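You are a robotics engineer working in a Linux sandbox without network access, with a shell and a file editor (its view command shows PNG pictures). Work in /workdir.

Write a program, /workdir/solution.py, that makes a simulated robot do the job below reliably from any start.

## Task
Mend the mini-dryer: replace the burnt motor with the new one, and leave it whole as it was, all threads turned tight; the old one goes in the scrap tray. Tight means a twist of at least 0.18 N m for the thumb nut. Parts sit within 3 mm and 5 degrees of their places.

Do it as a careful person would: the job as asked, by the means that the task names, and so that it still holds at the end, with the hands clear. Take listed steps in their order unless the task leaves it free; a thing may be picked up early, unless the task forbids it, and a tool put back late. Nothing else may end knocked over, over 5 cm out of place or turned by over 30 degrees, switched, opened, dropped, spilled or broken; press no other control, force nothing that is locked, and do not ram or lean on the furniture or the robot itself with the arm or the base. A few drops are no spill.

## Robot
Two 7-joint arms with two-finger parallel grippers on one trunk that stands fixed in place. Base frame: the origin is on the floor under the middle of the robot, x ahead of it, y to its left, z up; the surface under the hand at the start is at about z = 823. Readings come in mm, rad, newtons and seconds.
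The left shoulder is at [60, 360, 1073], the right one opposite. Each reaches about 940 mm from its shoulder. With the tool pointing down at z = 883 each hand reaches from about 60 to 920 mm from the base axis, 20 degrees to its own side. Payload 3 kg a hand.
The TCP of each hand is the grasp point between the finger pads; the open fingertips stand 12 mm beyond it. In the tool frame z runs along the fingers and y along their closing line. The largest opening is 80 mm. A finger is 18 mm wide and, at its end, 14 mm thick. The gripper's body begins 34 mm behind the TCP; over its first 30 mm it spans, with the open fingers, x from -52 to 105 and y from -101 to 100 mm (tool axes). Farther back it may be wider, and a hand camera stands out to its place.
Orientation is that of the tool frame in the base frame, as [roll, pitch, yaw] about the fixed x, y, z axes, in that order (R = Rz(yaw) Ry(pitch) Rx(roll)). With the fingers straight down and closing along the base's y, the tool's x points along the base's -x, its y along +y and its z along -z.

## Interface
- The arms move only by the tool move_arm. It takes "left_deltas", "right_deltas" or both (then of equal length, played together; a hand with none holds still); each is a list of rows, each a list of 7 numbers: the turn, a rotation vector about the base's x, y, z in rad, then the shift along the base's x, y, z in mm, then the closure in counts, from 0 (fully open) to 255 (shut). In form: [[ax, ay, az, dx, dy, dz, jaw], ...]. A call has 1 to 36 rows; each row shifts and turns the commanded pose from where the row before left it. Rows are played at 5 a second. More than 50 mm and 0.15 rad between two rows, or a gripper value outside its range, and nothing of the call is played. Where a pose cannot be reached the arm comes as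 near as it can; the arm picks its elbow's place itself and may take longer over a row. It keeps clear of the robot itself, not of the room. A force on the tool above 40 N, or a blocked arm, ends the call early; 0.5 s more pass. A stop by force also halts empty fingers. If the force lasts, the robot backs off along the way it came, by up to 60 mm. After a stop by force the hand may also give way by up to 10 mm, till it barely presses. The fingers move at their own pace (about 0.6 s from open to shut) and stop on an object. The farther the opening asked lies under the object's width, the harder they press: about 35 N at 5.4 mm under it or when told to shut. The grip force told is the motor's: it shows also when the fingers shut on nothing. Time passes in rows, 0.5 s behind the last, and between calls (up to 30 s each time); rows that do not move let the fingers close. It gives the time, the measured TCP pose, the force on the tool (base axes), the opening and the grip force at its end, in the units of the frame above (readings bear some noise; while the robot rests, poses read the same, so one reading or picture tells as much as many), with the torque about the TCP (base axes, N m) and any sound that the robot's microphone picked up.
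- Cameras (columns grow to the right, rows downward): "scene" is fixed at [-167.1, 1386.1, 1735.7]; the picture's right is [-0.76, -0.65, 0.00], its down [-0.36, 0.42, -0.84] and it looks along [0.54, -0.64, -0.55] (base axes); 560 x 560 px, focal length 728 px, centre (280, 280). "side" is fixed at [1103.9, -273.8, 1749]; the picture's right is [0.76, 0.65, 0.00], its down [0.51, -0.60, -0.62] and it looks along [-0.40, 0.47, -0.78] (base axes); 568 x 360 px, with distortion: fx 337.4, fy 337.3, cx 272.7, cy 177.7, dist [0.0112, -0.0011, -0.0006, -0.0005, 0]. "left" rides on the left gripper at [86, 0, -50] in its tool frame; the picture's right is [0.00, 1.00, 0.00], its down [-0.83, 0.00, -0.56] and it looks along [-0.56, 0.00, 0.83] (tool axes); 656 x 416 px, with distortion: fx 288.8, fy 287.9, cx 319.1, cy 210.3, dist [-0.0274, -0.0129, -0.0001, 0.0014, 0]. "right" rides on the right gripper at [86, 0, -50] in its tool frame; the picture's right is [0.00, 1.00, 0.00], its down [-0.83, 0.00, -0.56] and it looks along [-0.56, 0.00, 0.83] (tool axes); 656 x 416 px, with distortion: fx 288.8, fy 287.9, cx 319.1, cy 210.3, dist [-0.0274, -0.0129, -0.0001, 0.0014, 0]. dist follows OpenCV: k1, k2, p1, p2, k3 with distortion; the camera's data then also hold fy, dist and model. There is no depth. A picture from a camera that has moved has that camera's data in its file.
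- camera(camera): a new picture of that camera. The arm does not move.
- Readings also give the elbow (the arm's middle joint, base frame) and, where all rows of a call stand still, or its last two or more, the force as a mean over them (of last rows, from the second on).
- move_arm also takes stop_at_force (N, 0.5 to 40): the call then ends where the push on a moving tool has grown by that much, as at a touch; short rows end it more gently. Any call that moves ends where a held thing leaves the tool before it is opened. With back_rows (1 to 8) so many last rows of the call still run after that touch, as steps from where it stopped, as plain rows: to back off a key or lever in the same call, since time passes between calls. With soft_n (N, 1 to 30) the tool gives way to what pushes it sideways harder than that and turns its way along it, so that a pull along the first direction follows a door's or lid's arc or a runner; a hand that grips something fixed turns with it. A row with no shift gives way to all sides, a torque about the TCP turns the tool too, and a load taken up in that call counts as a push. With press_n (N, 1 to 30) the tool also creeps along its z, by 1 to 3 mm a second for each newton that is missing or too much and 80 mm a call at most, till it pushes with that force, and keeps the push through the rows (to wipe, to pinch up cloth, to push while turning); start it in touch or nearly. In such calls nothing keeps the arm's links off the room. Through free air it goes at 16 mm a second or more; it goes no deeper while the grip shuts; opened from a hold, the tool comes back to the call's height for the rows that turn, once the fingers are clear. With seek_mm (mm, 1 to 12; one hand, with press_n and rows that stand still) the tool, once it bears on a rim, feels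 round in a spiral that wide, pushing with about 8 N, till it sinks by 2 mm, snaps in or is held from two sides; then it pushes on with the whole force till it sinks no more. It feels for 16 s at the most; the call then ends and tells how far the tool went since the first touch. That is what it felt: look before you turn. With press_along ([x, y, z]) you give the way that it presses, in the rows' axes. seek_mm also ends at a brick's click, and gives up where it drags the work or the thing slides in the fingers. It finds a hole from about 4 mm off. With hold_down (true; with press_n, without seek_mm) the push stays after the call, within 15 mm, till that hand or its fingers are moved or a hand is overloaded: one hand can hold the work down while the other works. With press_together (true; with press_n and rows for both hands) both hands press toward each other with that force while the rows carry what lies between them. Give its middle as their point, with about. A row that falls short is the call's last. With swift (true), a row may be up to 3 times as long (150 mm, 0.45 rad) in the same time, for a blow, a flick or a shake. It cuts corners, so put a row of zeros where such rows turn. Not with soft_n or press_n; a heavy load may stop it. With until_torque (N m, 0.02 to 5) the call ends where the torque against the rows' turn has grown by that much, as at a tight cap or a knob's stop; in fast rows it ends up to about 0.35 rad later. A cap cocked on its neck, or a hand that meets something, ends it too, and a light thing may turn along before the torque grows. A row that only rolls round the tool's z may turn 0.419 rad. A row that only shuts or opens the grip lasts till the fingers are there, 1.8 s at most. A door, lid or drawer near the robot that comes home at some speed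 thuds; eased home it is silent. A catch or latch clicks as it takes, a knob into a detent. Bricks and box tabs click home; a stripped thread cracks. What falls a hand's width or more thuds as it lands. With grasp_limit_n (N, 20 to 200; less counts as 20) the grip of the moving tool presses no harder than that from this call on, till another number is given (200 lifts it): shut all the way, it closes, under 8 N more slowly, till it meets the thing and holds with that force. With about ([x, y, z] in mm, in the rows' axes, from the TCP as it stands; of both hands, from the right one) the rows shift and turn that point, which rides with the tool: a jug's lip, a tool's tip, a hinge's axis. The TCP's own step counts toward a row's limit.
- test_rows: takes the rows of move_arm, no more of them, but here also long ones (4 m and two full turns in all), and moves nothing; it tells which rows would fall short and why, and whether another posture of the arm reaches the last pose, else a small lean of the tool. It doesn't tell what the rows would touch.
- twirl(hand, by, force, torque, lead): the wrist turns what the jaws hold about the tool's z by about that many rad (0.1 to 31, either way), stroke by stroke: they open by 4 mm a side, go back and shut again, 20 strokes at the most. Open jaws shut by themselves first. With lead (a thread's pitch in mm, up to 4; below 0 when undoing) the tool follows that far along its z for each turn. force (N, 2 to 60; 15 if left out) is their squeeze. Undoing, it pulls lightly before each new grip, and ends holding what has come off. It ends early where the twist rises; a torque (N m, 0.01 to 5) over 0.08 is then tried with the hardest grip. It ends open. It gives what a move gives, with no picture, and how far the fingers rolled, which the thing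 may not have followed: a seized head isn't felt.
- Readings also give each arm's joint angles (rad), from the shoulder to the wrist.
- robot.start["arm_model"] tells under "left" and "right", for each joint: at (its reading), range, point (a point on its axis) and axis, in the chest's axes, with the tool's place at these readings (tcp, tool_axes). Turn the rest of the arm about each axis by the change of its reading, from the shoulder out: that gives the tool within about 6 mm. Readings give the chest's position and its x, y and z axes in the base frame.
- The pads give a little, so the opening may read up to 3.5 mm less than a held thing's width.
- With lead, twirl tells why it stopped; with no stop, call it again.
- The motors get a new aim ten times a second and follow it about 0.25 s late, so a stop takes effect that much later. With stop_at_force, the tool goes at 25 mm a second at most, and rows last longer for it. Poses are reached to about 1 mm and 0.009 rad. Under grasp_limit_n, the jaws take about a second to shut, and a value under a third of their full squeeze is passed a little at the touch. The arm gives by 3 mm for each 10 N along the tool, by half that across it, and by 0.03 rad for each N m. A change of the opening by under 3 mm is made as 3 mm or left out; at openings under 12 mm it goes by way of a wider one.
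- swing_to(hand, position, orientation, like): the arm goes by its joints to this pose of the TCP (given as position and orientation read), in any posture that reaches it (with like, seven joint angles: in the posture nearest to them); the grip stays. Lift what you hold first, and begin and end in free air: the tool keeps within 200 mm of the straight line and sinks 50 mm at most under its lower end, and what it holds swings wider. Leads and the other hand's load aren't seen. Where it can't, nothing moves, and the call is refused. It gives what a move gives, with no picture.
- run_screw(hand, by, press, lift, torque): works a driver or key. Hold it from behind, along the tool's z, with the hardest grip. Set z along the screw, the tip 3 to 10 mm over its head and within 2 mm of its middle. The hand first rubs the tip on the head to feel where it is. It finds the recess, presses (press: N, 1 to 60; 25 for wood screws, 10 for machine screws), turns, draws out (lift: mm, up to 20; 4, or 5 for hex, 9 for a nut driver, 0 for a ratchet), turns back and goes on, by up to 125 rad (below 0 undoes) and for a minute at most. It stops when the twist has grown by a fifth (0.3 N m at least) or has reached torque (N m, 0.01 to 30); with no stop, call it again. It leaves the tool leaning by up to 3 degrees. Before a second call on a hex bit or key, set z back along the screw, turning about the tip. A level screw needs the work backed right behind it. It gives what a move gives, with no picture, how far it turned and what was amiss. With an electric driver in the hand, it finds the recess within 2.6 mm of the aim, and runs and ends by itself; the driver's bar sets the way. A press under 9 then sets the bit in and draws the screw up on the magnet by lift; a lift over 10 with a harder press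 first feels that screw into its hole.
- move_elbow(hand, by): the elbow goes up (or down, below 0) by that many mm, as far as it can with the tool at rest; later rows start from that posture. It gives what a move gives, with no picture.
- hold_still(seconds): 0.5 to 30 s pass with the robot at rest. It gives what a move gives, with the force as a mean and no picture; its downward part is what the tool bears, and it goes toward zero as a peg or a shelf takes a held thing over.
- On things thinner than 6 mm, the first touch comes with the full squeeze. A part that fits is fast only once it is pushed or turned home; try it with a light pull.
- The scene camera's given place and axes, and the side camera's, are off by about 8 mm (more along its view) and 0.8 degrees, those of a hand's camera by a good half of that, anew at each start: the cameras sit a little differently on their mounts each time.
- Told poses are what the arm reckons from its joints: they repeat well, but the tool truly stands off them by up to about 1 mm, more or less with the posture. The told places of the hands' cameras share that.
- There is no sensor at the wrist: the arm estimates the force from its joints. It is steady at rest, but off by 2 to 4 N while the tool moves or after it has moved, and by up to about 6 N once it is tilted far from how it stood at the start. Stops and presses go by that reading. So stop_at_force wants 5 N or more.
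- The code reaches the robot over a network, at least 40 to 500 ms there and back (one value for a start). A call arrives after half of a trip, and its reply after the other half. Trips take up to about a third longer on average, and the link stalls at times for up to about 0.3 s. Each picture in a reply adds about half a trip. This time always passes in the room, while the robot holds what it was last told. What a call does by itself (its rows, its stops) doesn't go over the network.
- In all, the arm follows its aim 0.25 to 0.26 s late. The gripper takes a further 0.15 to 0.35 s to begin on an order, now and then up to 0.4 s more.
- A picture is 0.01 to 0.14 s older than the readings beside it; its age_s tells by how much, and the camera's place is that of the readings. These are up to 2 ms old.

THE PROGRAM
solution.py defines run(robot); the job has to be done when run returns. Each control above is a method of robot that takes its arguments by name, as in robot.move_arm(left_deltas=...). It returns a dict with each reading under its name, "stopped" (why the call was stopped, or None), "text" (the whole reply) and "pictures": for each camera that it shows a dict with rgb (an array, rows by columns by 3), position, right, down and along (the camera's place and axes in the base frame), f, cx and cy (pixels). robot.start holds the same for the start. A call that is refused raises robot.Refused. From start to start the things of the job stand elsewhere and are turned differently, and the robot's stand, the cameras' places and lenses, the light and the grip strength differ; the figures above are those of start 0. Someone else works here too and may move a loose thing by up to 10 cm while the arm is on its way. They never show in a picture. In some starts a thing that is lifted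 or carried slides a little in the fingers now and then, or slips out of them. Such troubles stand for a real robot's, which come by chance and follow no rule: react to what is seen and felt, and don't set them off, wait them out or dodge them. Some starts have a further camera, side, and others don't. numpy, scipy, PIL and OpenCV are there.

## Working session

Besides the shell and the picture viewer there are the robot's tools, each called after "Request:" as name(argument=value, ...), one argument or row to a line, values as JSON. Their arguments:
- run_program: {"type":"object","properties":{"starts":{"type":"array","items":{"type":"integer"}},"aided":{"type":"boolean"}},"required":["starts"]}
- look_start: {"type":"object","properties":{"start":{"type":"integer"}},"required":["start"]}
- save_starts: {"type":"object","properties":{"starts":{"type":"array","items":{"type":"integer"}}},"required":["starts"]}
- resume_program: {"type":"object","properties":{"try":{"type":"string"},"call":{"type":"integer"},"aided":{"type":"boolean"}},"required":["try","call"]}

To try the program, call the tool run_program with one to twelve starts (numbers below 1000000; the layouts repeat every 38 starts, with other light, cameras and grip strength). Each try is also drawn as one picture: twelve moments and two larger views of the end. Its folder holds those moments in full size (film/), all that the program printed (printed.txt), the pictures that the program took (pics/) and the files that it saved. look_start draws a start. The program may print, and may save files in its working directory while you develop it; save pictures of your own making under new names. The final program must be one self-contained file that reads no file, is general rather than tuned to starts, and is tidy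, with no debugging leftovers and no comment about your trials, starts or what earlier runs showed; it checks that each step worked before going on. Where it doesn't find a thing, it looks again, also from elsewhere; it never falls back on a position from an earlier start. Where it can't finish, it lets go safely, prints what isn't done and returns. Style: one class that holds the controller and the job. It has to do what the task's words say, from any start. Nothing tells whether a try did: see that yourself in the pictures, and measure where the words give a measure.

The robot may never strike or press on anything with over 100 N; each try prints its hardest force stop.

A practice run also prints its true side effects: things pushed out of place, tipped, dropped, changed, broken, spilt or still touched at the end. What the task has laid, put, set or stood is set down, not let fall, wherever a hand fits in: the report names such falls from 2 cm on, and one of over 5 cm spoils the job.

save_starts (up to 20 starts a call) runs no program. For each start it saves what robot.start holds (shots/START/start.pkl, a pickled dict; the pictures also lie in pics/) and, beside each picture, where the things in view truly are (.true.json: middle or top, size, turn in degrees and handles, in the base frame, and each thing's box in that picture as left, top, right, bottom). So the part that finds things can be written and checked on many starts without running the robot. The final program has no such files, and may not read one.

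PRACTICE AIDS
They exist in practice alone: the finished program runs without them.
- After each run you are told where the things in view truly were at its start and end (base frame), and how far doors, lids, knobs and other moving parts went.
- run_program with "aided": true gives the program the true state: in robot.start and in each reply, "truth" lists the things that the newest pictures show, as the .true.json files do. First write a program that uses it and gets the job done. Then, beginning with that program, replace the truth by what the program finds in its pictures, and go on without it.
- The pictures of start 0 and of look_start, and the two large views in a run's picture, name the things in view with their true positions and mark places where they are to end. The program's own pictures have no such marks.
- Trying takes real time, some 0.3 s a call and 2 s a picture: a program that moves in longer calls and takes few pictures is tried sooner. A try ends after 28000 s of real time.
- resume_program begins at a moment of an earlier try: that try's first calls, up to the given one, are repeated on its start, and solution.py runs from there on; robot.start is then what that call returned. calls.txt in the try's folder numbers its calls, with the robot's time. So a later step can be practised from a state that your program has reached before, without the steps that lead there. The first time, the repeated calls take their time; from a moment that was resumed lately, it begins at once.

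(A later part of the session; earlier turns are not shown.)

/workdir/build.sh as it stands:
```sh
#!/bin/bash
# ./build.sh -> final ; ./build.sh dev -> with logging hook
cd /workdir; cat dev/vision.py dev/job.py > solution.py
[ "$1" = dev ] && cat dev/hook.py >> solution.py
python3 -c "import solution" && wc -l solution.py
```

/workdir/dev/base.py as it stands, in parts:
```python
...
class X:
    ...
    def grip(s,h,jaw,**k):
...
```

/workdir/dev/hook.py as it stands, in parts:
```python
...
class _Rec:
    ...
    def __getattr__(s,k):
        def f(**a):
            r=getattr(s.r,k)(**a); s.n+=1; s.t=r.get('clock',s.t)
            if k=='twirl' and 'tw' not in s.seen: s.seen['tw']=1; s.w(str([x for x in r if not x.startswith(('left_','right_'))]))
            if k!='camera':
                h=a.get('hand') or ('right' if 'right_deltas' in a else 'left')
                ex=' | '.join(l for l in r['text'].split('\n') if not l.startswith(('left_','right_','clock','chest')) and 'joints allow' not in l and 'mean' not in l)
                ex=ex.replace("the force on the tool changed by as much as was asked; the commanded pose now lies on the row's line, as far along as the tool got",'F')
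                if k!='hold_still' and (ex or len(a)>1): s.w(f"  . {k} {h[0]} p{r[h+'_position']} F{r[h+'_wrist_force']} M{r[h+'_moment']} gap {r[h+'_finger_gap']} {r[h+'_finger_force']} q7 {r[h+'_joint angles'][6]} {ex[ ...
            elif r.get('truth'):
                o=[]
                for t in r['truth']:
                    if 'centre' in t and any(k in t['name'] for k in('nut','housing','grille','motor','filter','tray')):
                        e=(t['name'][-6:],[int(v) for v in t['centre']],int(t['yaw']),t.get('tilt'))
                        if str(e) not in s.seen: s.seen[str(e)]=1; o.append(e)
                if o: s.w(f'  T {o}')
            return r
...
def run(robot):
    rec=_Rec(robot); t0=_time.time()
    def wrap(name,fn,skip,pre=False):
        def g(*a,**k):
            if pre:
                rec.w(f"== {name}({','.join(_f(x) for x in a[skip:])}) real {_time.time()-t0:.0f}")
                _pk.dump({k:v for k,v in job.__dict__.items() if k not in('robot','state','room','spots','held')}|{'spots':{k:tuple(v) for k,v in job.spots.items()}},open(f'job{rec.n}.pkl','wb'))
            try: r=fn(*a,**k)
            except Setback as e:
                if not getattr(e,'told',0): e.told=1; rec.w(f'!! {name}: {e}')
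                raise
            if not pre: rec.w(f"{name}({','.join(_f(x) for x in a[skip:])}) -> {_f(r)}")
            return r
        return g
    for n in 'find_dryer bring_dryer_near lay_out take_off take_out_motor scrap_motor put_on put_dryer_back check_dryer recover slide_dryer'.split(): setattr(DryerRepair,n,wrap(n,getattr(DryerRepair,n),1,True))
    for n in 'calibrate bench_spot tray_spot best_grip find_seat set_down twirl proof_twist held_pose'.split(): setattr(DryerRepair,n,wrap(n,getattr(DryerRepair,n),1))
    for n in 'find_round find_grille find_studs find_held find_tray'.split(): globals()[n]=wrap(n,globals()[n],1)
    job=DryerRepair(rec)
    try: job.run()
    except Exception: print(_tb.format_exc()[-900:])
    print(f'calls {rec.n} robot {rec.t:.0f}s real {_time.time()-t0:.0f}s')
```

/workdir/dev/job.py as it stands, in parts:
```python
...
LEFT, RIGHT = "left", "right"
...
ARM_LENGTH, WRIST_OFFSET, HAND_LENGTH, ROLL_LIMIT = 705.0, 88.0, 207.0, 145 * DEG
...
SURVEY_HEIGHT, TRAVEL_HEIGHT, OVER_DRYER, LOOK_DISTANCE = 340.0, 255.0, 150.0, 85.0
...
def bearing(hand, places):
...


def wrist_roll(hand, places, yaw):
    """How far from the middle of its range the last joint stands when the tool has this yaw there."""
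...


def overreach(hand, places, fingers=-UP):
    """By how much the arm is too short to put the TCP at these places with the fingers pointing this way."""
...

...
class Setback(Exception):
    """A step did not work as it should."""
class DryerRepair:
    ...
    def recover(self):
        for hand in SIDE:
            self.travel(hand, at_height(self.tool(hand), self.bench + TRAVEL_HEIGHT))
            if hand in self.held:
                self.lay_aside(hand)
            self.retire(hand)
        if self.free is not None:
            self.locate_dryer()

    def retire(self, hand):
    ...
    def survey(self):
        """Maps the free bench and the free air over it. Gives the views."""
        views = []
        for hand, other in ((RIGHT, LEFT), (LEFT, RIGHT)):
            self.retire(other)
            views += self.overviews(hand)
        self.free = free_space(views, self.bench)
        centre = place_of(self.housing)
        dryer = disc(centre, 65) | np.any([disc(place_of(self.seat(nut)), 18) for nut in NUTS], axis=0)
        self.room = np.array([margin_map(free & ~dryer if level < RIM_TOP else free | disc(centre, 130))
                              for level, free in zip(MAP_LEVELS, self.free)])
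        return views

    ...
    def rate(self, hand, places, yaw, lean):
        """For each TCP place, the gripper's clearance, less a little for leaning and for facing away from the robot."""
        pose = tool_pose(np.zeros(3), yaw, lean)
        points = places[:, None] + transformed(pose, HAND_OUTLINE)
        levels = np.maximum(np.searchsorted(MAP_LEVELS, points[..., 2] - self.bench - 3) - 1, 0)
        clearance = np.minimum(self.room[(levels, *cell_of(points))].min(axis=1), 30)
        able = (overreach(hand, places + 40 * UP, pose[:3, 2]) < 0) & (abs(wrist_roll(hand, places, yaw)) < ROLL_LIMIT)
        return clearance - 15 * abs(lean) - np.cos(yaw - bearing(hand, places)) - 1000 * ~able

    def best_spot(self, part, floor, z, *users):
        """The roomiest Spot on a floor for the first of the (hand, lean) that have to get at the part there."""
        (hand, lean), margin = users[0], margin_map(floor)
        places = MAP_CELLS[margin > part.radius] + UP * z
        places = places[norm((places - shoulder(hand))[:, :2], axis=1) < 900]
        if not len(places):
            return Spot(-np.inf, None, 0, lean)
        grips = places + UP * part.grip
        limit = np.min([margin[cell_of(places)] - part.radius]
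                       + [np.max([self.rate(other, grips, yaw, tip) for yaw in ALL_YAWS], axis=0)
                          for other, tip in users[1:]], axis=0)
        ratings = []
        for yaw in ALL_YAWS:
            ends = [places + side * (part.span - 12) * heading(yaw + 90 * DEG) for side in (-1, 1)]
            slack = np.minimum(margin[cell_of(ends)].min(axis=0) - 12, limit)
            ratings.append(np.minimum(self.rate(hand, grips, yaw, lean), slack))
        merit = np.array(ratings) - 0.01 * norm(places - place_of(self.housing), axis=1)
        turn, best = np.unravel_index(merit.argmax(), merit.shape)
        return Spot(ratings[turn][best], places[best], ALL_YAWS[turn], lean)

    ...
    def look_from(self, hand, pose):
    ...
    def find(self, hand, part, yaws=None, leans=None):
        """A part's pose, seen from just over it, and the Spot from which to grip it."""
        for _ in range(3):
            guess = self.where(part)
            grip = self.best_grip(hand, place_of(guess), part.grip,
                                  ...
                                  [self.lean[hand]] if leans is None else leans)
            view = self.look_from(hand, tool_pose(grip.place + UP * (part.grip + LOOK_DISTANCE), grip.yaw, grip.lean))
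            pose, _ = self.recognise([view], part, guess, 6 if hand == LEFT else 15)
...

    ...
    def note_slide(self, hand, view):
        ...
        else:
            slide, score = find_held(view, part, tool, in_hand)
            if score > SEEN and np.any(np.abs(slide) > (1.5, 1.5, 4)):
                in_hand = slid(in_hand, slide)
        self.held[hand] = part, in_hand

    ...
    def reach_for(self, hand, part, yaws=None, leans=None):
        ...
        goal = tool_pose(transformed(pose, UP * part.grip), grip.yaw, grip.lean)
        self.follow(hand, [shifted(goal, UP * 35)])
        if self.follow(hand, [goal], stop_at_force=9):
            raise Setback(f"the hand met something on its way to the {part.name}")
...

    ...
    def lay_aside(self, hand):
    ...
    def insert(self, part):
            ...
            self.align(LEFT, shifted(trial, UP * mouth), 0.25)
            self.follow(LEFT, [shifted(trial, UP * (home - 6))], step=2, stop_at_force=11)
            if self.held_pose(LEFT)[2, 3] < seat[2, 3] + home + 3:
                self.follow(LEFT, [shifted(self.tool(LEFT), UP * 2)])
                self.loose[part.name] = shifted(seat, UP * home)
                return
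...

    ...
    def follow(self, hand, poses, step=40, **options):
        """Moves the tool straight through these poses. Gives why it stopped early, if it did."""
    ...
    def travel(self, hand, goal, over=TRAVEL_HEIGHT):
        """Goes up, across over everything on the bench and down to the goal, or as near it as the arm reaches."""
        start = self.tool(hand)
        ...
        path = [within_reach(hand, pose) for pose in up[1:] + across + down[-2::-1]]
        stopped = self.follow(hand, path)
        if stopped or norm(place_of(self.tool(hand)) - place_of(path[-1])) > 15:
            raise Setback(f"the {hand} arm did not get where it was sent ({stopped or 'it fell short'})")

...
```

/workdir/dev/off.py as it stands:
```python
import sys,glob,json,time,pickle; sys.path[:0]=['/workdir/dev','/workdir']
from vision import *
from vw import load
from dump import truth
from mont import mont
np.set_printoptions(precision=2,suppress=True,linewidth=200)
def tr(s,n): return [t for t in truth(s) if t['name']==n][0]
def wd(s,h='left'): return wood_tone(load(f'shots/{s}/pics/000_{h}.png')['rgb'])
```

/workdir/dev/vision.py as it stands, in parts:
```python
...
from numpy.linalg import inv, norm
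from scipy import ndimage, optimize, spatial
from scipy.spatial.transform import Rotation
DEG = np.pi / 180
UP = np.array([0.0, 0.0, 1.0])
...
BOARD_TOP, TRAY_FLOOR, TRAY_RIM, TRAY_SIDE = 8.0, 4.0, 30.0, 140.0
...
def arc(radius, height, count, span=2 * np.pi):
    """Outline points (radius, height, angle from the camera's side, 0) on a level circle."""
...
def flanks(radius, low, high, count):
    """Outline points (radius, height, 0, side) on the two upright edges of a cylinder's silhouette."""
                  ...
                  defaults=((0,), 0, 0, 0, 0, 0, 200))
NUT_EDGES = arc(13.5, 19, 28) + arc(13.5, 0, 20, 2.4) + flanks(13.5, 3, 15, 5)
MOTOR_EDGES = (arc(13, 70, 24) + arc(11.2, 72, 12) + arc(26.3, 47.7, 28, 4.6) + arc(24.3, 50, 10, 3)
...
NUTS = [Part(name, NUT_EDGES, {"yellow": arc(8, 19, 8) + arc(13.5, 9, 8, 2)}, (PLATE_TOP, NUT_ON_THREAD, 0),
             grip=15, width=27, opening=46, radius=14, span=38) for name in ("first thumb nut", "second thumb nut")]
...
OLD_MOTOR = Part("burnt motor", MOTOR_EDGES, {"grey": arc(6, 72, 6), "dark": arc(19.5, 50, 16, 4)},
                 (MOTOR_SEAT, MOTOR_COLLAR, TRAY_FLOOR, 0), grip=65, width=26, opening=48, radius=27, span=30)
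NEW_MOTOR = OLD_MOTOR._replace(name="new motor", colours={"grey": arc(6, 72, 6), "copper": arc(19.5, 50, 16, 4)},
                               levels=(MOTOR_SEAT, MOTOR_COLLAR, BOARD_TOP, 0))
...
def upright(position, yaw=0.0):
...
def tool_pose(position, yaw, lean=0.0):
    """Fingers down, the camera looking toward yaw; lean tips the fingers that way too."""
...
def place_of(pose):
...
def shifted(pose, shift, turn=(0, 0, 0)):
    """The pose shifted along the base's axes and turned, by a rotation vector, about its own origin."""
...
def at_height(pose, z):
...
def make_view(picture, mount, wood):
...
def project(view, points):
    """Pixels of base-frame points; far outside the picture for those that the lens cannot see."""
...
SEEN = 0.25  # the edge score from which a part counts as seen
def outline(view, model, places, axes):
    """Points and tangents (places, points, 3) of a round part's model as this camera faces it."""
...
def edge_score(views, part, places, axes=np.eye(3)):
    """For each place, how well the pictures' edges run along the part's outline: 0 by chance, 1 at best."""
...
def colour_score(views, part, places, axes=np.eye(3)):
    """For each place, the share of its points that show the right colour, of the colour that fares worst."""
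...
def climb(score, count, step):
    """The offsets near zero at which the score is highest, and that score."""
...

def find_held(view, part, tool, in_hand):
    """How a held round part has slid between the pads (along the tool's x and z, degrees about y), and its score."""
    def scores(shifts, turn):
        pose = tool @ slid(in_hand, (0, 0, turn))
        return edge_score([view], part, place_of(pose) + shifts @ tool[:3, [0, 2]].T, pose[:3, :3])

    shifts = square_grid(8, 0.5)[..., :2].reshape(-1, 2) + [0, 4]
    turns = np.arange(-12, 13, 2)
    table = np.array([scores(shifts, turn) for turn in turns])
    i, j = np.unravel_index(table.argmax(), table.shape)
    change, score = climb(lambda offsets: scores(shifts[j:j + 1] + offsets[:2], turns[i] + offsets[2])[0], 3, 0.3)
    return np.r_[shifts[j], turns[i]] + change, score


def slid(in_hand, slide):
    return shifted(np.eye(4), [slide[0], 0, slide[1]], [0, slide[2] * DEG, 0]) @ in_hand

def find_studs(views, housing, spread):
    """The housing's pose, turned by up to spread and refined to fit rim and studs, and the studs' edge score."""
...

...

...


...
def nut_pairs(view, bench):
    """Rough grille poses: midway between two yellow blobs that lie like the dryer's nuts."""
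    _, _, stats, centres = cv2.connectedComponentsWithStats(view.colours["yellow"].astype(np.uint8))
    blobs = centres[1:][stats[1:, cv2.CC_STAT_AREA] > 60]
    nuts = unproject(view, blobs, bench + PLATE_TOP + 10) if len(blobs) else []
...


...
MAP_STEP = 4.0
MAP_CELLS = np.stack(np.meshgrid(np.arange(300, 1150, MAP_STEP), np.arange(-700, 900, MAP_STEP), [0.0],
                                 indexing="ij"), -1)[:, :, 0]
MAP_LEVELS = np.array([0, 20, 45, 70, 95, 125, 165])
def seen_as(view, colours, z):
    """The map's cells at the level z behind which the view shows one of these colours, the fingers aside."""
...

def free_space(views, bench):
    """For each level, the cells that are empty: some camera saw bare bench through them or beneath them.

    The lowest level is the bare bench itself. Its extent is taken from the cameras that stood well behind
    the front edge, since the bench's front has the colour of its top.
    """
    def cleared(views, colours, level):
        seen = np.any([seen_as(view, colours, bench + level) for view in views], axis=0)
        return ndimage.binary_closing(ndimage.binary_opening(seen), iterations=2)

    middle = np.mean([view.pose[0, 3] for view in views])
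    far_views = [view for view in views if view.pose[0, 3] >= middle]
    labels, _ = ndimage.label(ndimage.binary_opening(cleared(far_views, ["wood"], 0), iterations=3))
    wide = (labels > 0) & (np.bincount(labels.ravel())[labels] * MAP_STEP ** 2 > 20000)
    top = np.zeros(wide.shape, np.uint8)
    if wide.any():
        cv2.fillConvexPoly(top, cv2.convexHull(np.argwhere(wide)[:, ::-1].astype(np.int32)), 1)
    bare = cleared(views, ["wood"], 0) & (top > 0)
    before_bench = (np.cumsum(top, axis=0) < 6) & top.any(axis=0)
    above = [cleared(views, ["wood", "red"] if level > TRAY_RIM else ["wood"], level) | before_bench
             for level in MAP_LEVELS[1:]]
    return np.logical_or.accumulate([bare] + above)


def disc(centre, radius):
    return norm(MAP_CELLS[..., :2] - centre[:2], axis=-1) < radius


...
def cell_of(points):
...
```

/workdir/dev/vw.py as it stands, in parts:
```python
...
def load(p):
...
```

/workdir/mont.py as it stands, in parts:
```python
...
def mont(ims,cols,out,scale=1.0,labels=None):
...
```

```bash
cd /workdir && cat >> dev/off.py <<'E'
CAM=np.eye(4); CAM[:3,:3]=np.array([[0,1,0],[-.8268,0,-.5625],[-.5625,0,.8268]]).T; CAM[:3,3]=[86.4,0,-50.5]
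def jobstate(run,n=None):
    fs=sorted(glob.glob(f'{run}/job*.pkl'),key=lambda f:int(f.split('job')[-1][:-4]))
    if n is not None: fs=[f for f in fs if int(f.split('job')[-1][:-4])<=n]
    return pickle.load(open(fs[-1],'rb'))
def rview(run,n,J=None):
    J=J or jobstate(run); p=glob.glob(f'{run}/pics/{n:03d}_*.png')[0]; h='left' if 'left' in p else 'right'
    pic=load(p); v=make_view(pic,J['mount'][h],J['wood'][h]); raw=make_view(pic,np.zeros(6),J['wood'][h]).pose
    return v,pic['rgb'],raw@inv(CAM)
def overlay(rgb,px,k=4,pad=25,box=None):
    im=cv2.resize(rgb[:,:,::-1],None,fx=k,fy=k,interpolation=cv2.INTER_CUBIC)
    for u,w in px: cv2.circle(im,(int((u+.5)*k),int((w+.5)*k)),2,(0,0,255),-1)
    q=px[(px>0).all(1)]
    a,b=(np.maximum(q.min(0)-pad,0),q.max(0)+pad) if box is None else np.array(box)
    return im[int(a[1]*k):int(b[1]*k),int(a[0]*k):int(b[0]*k)]
def model_px(v,part,pose): return project(v,outline(v,part.edges,place_of(pose)[None],pose[:3,:3])[0][0])
E
cat mont.py | head -20; cat > /tmp/t4.py <<'E'
exec(open('dev/off.py').read())
R='runs/012_start0'; J=jobstate(R); ims=[]
for n,part,g in ((136,NUTS[0],15.4),(313,NUTS[0],15.8),(220,OLD_MOTOR,65),(239,NEW_MOTOR,65)):
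    v,rgb,tool=rview(R,n,J); print(place_of(tool))
    pose=tool@inv(tool_pose([0,0,g],0))
    ims.append(overlay(rgb,model_px(v,part,pose),3,box=[[220,200],[430,416]]))
mont(ims,2,'/tmp/a.png',1)
E
python3 /tmp/t4.py
```

```text
import cv2,numpy as np,sys
def mont(ims,cols,out,scale=1.0,labels=None):
    ims=[cv2.imread(i) if isinstance(i,str) else i for i in ims]
    ims=[cv2.resize(i,None,fx=scale,fy=scale,interpolation=cv2.INTER_AREA if scale<1 else cv2.INTER_CUBIC) for i in ims]
    h=max(i.shape[0] for i in ims);w=max(i.shape[1] for i in ims)
    rows=(len(ims)+cols-1)//cols
    M=np.zeros((rows*h,cols*w,3),np.uint8)
    for k,i in enumerate(ims):
        i=i.copy()
        if labels: cv2.putText(i,str(labels[k]),(3,14),0,0.5,(0,0,0),3);cv2.putText(i,str(labels[k]),(3,14),0,0.5,(0,255,255),1)
        M[k//cols*h:k//cols*h+i.shape[0],k%cols*w:k%cols*w+i.shape[1]]=i
    cv2.imwrite(out,M)
if __name__=='__main__':
    mont(sys.argv[4:],int(sys.argv[2]),sys.argv[1],float(sys.argv[3]),[s.split('/')[-1][:-4] for s in sys.argv[4:]])
[819.34 380.01 928.05]
[609.17 174.73 987.93]
[ 682.06 -121.72  976.05]
[ 658.04  109.51 1037.82]
```

View /tmp/a.png

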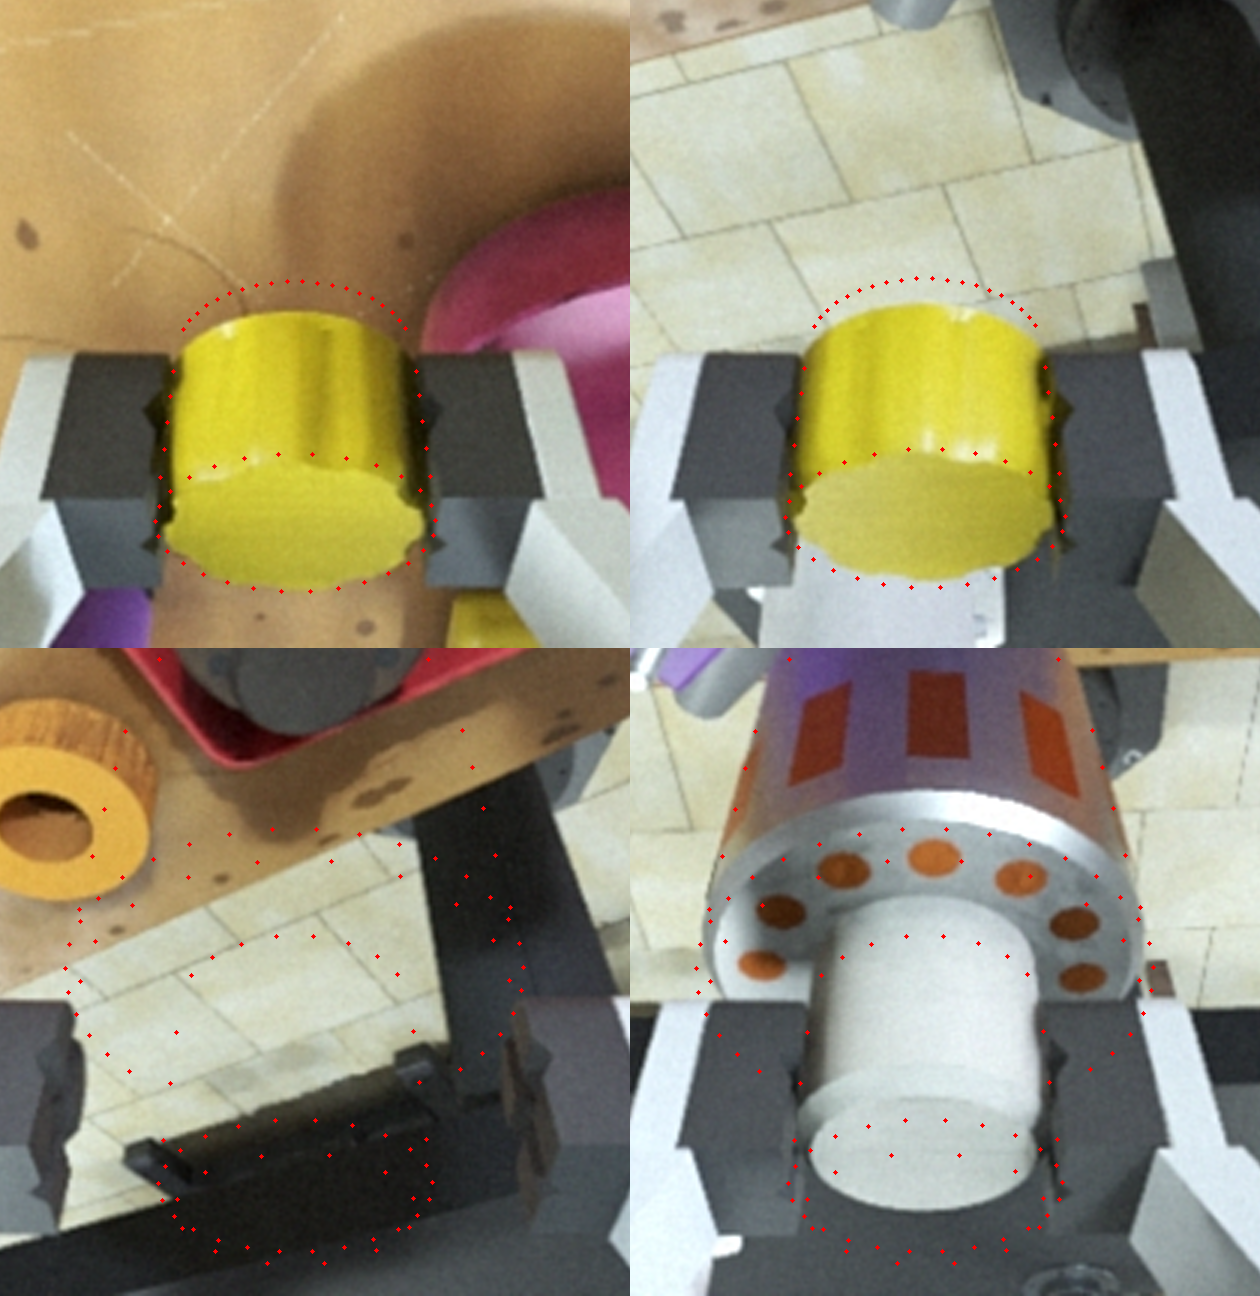

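```bash
cd /workdir && cat > /tmp/t5.py <<'E'
exec(open('dev/off.py').read())
R='runs/012_start0'; J=jobstate(R,60); J2=jobstate(R); B=J['bench']; H=J['housing']
sets=[]
cal=[rview(R,n,J2) for n in (13,17,21,25,29,33,37,40)]
for side in (-1,1):
    p=H@upright([side*74,0,117])
    vs=[v for v,_,_ in cal if colour_score([v],NUTS[0],place_of(p)[None])[0]>.8]
    sets.append((vs,p))
sets.append(([rview(R,304,J2)[0]],upright([820,388.3,B])))
for n,g in ((136,15.4),(161,15.5),(313,15.8)):
    v,rgb,tool=rview(R,n,J2); sets.append(([v],tool@inv(tool_pose([0,0,g],0))))
def part(q): return NUTS[0]._replace(edges=arc(q[0],q[1],40)+arc(q[2],q[3],24,2.4)+flanks(q[4],6,16,5))
q=np.array([12.8,19,13.2,3.5,13.2]); offs=[np.zeros(2) for _ in sets]
sc=lambda P,vs,p,o:edge_score(vs,P,(place_of(p)+[*o,0])[None])[0]
for it in range(5):
    P=part(q); res=[climb(lambda d:sc(P,vs,p,o+d),2,.3) for (vs,p),o in zip(sets,offs)]; offs=[o+r[0] for o,r in zip(offs,res)]
    d,s=climb(lambda d:np.mean([sc(part(q+d),vs,p,o) for (vs,p),o in zip(sets,offs)]),5,.3); q=q+d
print(q,s,[len(v) for v,_ in sets],np.array(offs).tolist(),[round(r[1],2) for r in res])
ims=[]
for (v,rgb,_) in cal[2:]:
  for k in (0,1):
    if any(v is w for w in sets[k][0]): ims.append(overlay(rgb,model_px(v,part(q),shifted(sets[k][1],[*offs[k],0])),4,8))
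for n,k in ((304,2),(136,3),(313,5)):
    v,rgb,_=rview(R,n,J2); ims.append(overlay(rgb,model_px(v,part(q),shifted(sets[k][1],[*offs[k],0])),4 if k==2 else 3,8))
mont(ims[-8:],4,'/tmp/a.png',1)
E
python3 /tmp/t5.py
```

```text
[12.26 19.2  13.61  3.73 13.57] 0.49473104261511774 [7, 5, 1, 1, 1, 1] [[0.14733123779296886, -0.2953948974609375], [-0.24925861358642573, 0.30789527893066415], [-0.34799308776855464, 0.8365716934204104], [-0.010584577918052519, -0.13434563130140312], [-0.6971387386322021, -0.09312944412231448], [0.6708974719047546, -0.32399860024452215]] [np.float64(0.5), np.float64(0.5), np.float64(0.49), np.float64(0.46), np.float64(0.52), np.float64(0.5)]
```

View /tmp/a.png

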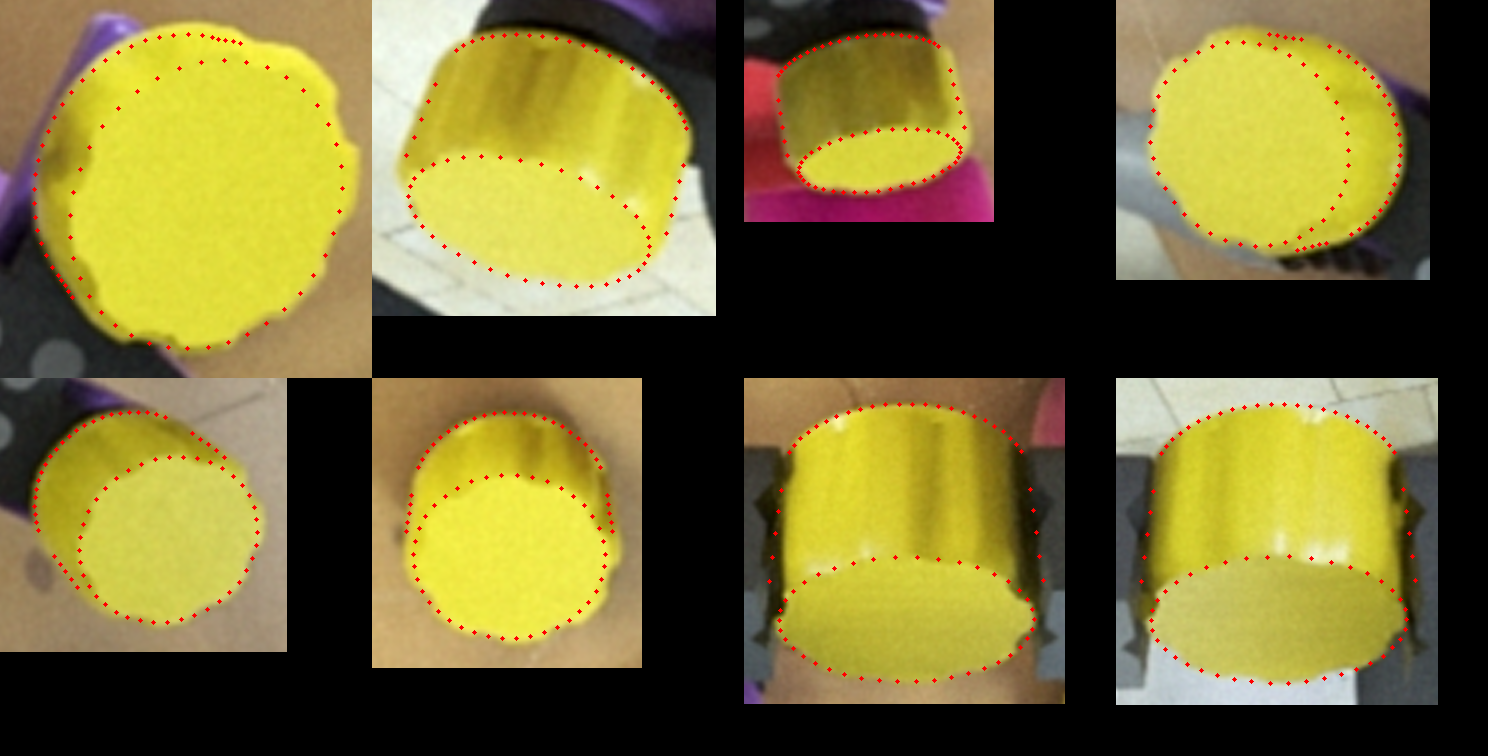

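```bash
cd /workdir && cat >> dev/off.py <<'E'
def mapim(J):
    F=J['free']; H=(~F[1:]).sum(0)
    im=cv2.applyColorMap((H*42).astype(np.uint8),cv2.COLORMAP_JET); im[F[0]]=255
    for y in(360,-360): im[np.abs(norm(MAP_CELLS[...,:2]-[60,y],axis=-1)-790)<2.5]=0
    for k,s in J['spots'].items():
        if s[1] is not None: im[disc(s[1],{'i':30,'a':20,'b':16}.get(k[0],8))]=(200,0,200)
    return im[50:185,50:350]
E
python3 - <<'E'
exec(open('/workdir/dev/off.py').read())
R='runs/012_start0'
a=cv2.resize(mapim(jobstate(R)),None,fx=4.37,fy=4.37,interpolation=0)
b=np.hstack([cv2.imread(f'{R}/pics/{n}_left.png') for n in (104,114)])
cv2.imwrite('/tmp/a.png',np.vstack([a[:,:1311],b[:,:1311]]))
E
```

```text
(no output)
```

View /tmp/a.png

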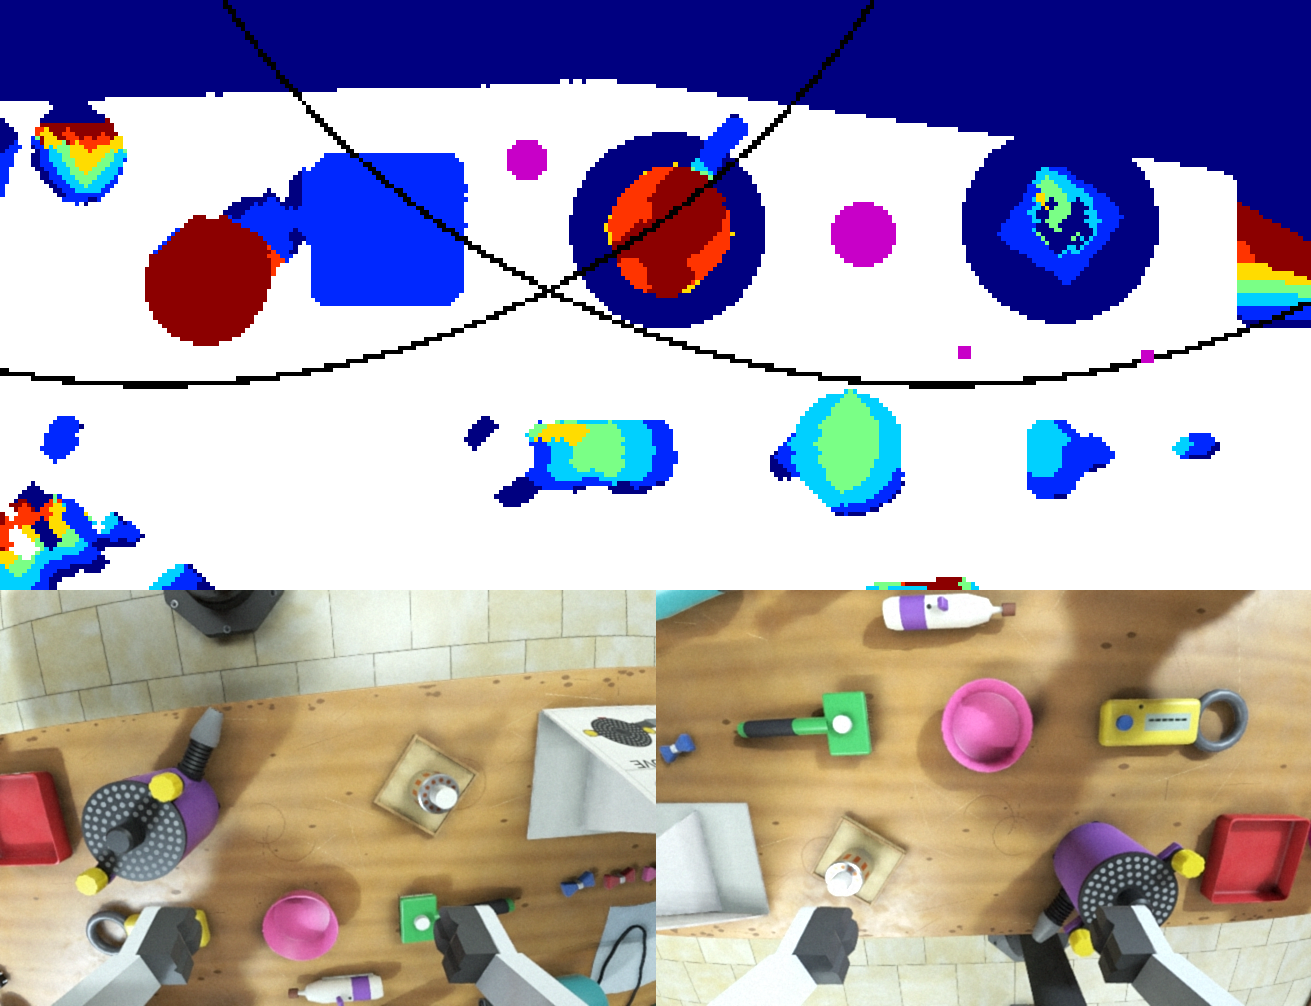

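```bash
cd /workdir && cat > /tmp/ed.py <<'E'
def edit(path,*pairs):
    s=open(path).read()
    for p in pairs:
        if len(p)==2:
            assert s.count(p[0])==1,(s.count(p[0]),p[0]); s=s.replace(*p)
        else:
            a=s.index(p[0]); b=s.index(p[1],a+1); s=s[:a]+p[2]+s[b:]
    open(path,'w').write(s)
E
cp /tmp/ed.py dev/ed.py; python3 - <<'E'
exec(open('/workdir/dev/ed.py').read())
edit('dev/vision.py',
("arc(13.5, 19, 28) + arc(13.5, 0, 20, 2.4) + flanks(13.5, 3, 15, 5)","arc(12.3, 19.1, 36) + arc(13.6, 3.8, 24, 2.4) + flanks(13.6, 6, 16, 5)"),
("from scipy import ndimage, optimize, spatial","from scipy import ndimage, optimize, spatial, stats"),
("    _, _, stats, centres = cv2","    _, _, sizes, centres = cv2"),("[stats[1:, cv2","[sizes[1:, cv2"),
("def find_held(","def find_studs(",'''def find_held(view, part, tool, in_hand):
    """A held round part's pose in the tool's frame, allowing for a slide down the pads, and its edge score."""
    def slid(down, degrees):
        return shifted(np.eye(4), down * UP, [0, degrees * DEG, 0]) @ in_hand

    def score(slide):
        pose = tool @ slid(*slide)
        return edge_score([view], part, place_of(pose)[None], pose[:3, :3])[0] - 0.02 * min(abs(slide[1]), 3)

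    start = max((np.array([down, degrees]) for down in np.arange(-3, 14, 0.5) for degrees in range(-14, 15, 2)), key=score)
    change, best = climb(lambda offsets: score(start + offsets), 2, 0.3)
    return slid(*(start + change)), best


'''),
("def free_space(","def disc(",'''def free_space(views, bench):
    """For each level, the cells that are empty: some camera saw bare bench through them or beneath them.

    The lowest level is the bare bench itself. Its front edge is taken only from cameras that stood behind
    that edge, since the bench's front has the colour of its top.
    """
    def cleared(colours, level):
        seen = np.any([seen_as(view, colours, bench + level) for view in views], axis=0)
        return ndimage.binary_closing(ndimage.binary_opening(seen), iterations=2)

    x, y = MAP_CELLS[..., 0], MAP_CELLS[..., 1]
    wood = cleared(["wood"], 0)
    labels, _ = ndimage.label(ndimage.binary_opening(wood, iterations=3))
    top = (labels > 0) & (np.bincount(labels.ravel())[labels] * MAP_STEP ** 2 > 20000)
    top &= np.any([seen_as(view, ["wood"], bench) & (x < view.pose[0, 3] + 15) for view in views], axis=0)
    columns = top.any(axis=0) & (np.abs(y[0]) < 600)
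    if columns.sum() < 50:
        return None
    slope, front = stats.siegelslopes(x[top.argmax(axis=0), 0][columns], y[0, columns])
    depth = x - front - slope * y
    above = [cleared(["wood", "red"] if level > TRAY_RIM else ["wood"], level) | (depth < 12) for level in MAP_LEVELS[1:]]
    return np.logical_or.accumulate([wood & (depth > 8)] + above)


'''))
edit('dev/job.py',
('''            self.travel(hand, at_height(self.tool(hand), self.bench + TRAVEL_HEIGHT))
            if hand in self.held:
                self.lay_aside(hand)
            self.retire(hand)
''','''            self.retire(hand)
'''),
('''        self.free = free_space(views, self.bench)
''','''        self.free = free_space(views, self.bench)
        if self.free is None:
            raise Setback("the bench's top was not made out")
'''),
('''        clearance = np.minimum(self.room''','''    def best_spot(''','''        clearance = np.minimum(self.room[(levels, *cell_of(points))].min(axis=1), 25)
        strain = 10 * np.maximum(overreach(hand, places + 40 * UP, pose[:3, 2]), 0)
        strain += 1e4 * (abs(wrist_roll(hand, places, yaw)) > ROLL_LIMIT)
        return clearance - strain - 15 * abs(lean) - np.cos(yaw - bearing(hand, places))

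'''),
("the gripper's clearance, less a little for leaning and for facing away from the robot.","the gripper's clearance, less for straining the arm, leaning and facing away."),
("0.01 * norm(places","0.02 * norm(places"),
('''            view = self.look_from(hand, tool_pose(grip.place''','''            if grip.rating < -20:
                raise Setback(f"the hand cannot get at the {part.name}")
            view = self.look_from(hand, tool_pose(grip.place'''),
('''            slide, score = find_held(view, part, tool, in_hand)
            if score > SEEN and np.any(np.abs(slide) > (1.5, 1.5, 4)):
                in_hand = slid(in_hand, slide)
''','''            seen, score = find_held(view, part, tool, in_hand)
            in_hand = seen if score > SEEN else in_hand
'''),
('''self.follow(LEFT, [shifted(trial, UP * (home - 6))], step=2, stop_at_force=11)''','''self.follow(LEFT, [shifted(trial, UP * (home - 8))], step=2, stop_at_force=11)'''),
('''                self.follow(LEFT, [shifted(self.tool(LEFT), UP * 2)])
''',''),
('''        self.follow(hand, [shifted(goal, UP * 35)])
        if self.follow(hand, [goal], stop_at_force=9):''','''        if self.follow(hand, [shifted(goal, UP * 40), goal], stop_at_force=9):'''),
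('''        stopped = self.follow(hand, path)
''','''        clear = self.bench + OVER_DRYER - 2 + (self.held[hand][0].grip if hand in self.held else 15)
        low = sum(pose[2, 3] < clear for pose in down[:-1])
        stopped = self.follow(hand, path[:len(path) - low]) or self.follow(hand, path[len(path) - low:], stop_at_force=10)
'''),
('''        """Goes up, across over everything on the bench and down to the goal, or as near it as the arm reaches."""''',
'''        """Goes up, across and down to the goal, or as near it as the arm reaches; among the things, by feel."""'''),
)
edit('dev/hook.py',("                if k!='hold_still' and","                if k=='hold_still' and a['seconds']==.7: s.w(f\"  al {r[h+'_position']} {r[h+'_orientation']}\")\n                if k!='hold_still' and"),
("twirl proof_twist held_pose","twirl proof_twist held_pose align"),
("            if not pre: rec.w(","            if not pre and not(name=='find_tray' and r is None): rec.w("))
E
./build.sh dev
```

```text
1195 solution.py
```

Request:
run_program(
  starts=[10,4,15],
  aided=true,
)

```text
start 10: the program ran to its end; ended at 1776 s after 512 calls; force stops 0; side effects: none; picture: runs/013_start10/film.png
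truly, at the start (base frame, mm): dryer housing middle [716.0, -41.0, 877.0], turned -46.0 degrees; new motor middle [768.0, 374.0, 856.0], turned -174.0 degrees; intake grille middle [740.0, -63.0, 936.0], turned -46.0 degrees; thumb nut middle [688.0, -10.0, 939.0], turned -46.0 degrees; thumb nut middle [791.0, -116.0, 939.0], turned -46.0 degrees; scrap tray top [686.0, -305.0, 816.0], turned -69.0 degrees; dog toothbrush middle [596.0, -588.0, 894.0], turned -107.0 degrees; clear jar middle [605.0, -592.0, 898.0], turned -104.0 degrees; magenta tub middle [728.0, -489.0, 890.0], turned -94.0 degrees; scrap tray middle [686.0, -305.0, 827.0], turned -69.0 degrees
truly, at the end (base frame, mm): dryer housing middle [681.0, 60.0, 877.0], turned -44.0 degrees; new motor middle [706.0, 39.0, 883.0], turned -84.0 degrees; intake grille middle [706.0, 39.0, 936.0], turned -44.0 degrees; thumb nut middle [652.0, 90.0, 939.0], turned -36.0 degrees; thumb nut middle [759.0, -13.0, 939.0], turned 117.0 degrees; burnt motor middle [693.0, -296.0, 852.0], turned -134.0 degrees; scrap tray top [686.0, -305.0, 816.0], turned -69.0 degrees; dog toothbrush middle [596.0, -588.0, 894.0], turned -107.0 degrees; clear jar middle [605.0, -592.0, 898.0], turned -104.0 degrees; magenta tub middle [728.0, -489.0, 890.0], turned -94.0 degrees; scrap tray middle [686.0, -305.0, 827.0], turned -69.0 degrees; red spatula middle [605.0, -701.0, 866.0], turned -103.0 degrees; pink tub middle [602.0, -700.0, 864.0], turned -104.0 degrees
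truly, parts that move: chip reader button slides from 0 (shut) to 4 (open) mm: -0 at the start, -0 to -0 on the way, -0 at the end; slicker release button slides from 0 (shut) to 4 (open) mm: -0 at the start, -0 to -0 on the way, -0 at the end; nail grinder switch turns from 0 (shut) to 50 (open) degrees: -0 at the start, -0 to -0 on the way, -0 at the end; ribbon drawer slides from 0 (shut) to 328 (open) mm: 0 at the start, 0 to 0 on the way, 0 at the end; comb drawer slides from 0 (shut) to 328 (open) mm: 0 at the start, 0 to 0 on the way, 0 at the end
Setback: the dryer is still out of reach.
Setback: the burnt motor slipped out of the fingers.
Setback: the fingers missed the first thumb nut.
Setback: the hand cannot get at the intake grille.
Setback: the hand cannot get at the intake grille.
Setback: the hand cannot get at the intake grille.
Setback: the hand cannot get at the intake grille.
Not done: put the dryer back; check the dryer
calls 512 robot 1776s real 1789s

start 4: the program ran to its end; ended at 1945 s after 415 calls; force stops 0; side effects: none; picture: runs/013_start4/film.png
truly, at the start (base frame, mm): dryer housing middle [792.0, 238.0, 893.0], turned -91.0 degrees; new motor middle [713.0, 462.0, 872.0], turned -103.0 degrees; intake grille middle [793.0, 206.0, 952.0], turned -91.0 degrees; thumb nut middle [794.0, 280.0, 955.0], turned -91.0 degrees; thumb nut middle [793.0, 132.0, 955.0], turned -91.0 degrees; scrap tray top [866.0, -61.0, 832.0], turned -101.0 degrees; spare part board middle [728.0, 485.0, 834.0], turned -92.0 degrees
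truly, at the end (base frame, mm): dryer housing middle [791.0, 235.0, 893.0], turned -94.0 degrees; new motor middle [791.0, 203.0, 899.0], turned -78.0 degrees; intake grille middle [791.0, 202.0, 952.0], turned -94.0 degrees; thumb nut middle [796.0, 276.0, 955.0], turned 67.0 degrees; thumb nut middle [785.0, 128.0, 955.0], turned -143.0 degrees; burnt motor middle [852.0, -68.0, 869.0], turned 105.0 degrees; scrap tray top [866.0, -61.0, 832.0], turned -101.0 degrees; dog toothbrush middle [756.0, -422.0, 910.0], turned -97.0 degrees; clear jar middle [766.0, -426.0, 914.0], turned -94.0 degrees; spare part board middle [728.0, 485.0, 834.0], turned -92.0 degrees
truly, parts that move: chip reader button slides from 0 (shut) to 4 (open) mm: -0 at the start, -0 to -0 on the way, -0 at the end; slicker release button slides from 0 (shut) to 4 (open) mm: -0 at the start, -0 to -0 on the way, -0 at the end; nail grinder switch turns from 0 (shut) to 50 (open) degrees: -0 at the start, -0 to -0 on the way, -0 at the end; comb drawer slides from 0 (shut) to 328 (open) mm: 0 at the start, 0 to 0 on the way, 0 at the end; ribbon drawer slides from 0 (shut) to 328 (open) mm: 0 at the start, 0 to 0 on the way, 0 at the end
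Setback: the first thumb nut is not tight.
The dryer is mended and the burnt motor is in the scrap tray.
calls 415 robot 1945s real 2128s

start 15: the program ran to its end; ended at 976 s after 301 calls; force stops 0; side effects: none; picture: runs/013_start15/film.png
truly, at the start (base frame, mm): dryer housing middle [780.0, 221.0, 879.0], turned -90.0 degrees; new motor middle [692.0, 393.0, 858.0], turned 102.0 degrees; intake grille middle [782.0, 189.0, 938.0], turned -90.0 degrees; thumb nut middle [782.0, 263.0, 941.0], turned -90.0 degrees; thumb nut middle [783.0, 115.0, 941.0], turned -90.0 degrees; scrap tray top [726.0, -185.0, 818.0], turned -76.0 degrees; scrap tray middle [726.0, -185.0, 829.0], turned -76.0 degrees
truly, at the end (base frame, mm): dryer housing middle [780.0, 221.0, 879.0], turned -90.0 degrees; new motor middle [782.0, 188.0, 885.0], turned 132.0 degrees; air filter middle [782.0, 188.0, 910.0], turned -66.0 degrees; intake grille middle [800.0, 36.0, 833.0], turned -46.0 degrees; thumb nut middle [647.0, 237.0, 824.0], turned -88.0 degrees; thumb nut middle [648.0, 140.0, 824.0], turned -42.0 degrees; burnt motor middle [732.0, -179.0, 855.0], turned -120.0 degrees; scrap tray top [726.0, -185.0, 818.0], turned -76.0 degrees; dog toothbrush middle [627.0, -509.0, 896.0], turned -104.0 degrees; clear jar middle [636.0, -513.0, 900.0], turned -100.0 degrees; magenta tub middle [753.0, -403.0, 892.0], turned -90.0 degrees; red spatula middle [642.0, -621.0, 868.0], turned -100.0 degrees; pink tub middle [640.0, -621.0, 867.0], turned -100.0 degrees; spare part board middle [684.0, 418.0, 820.0], turned -98.0 degrees
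truly, parts that move: chip reader button slides from 0 (shut) to 4 (open) mm: -0 at the start, -0 to -0 on the way, -0 at the end; slicker release button slides from 0 (shut) to 4 (open) mm: -0 at the start, -0 to -0 on the way, -0 at the end; nail grinder switch turns from 0 (shut) to 50 (open) degrees: -0 at the start, -0 to -0 on the way, -0 at the end; comb drawer slides from 0 (shut) to 328 (open) mm: 0 at the start, 0 to 0 on the way, 0 at the end; ribbon drawer slides from 0 (shut) to 328 (open) mm: 0 at the start, 0 to 0 on the way, 0 at the end
Setback: the hand cannot get at the intake grille.
Setback: the hand cannot get at the intake grille.
Setback: the hand cannot get at the intake grille.
Setback: the hand cannot get at the intake grille.
Not done: fit the intake grille; fit the first thumb nut; fit the second thumb nut; put the dryer back; check the dryer
calls 301 robot 976s real 982s
```

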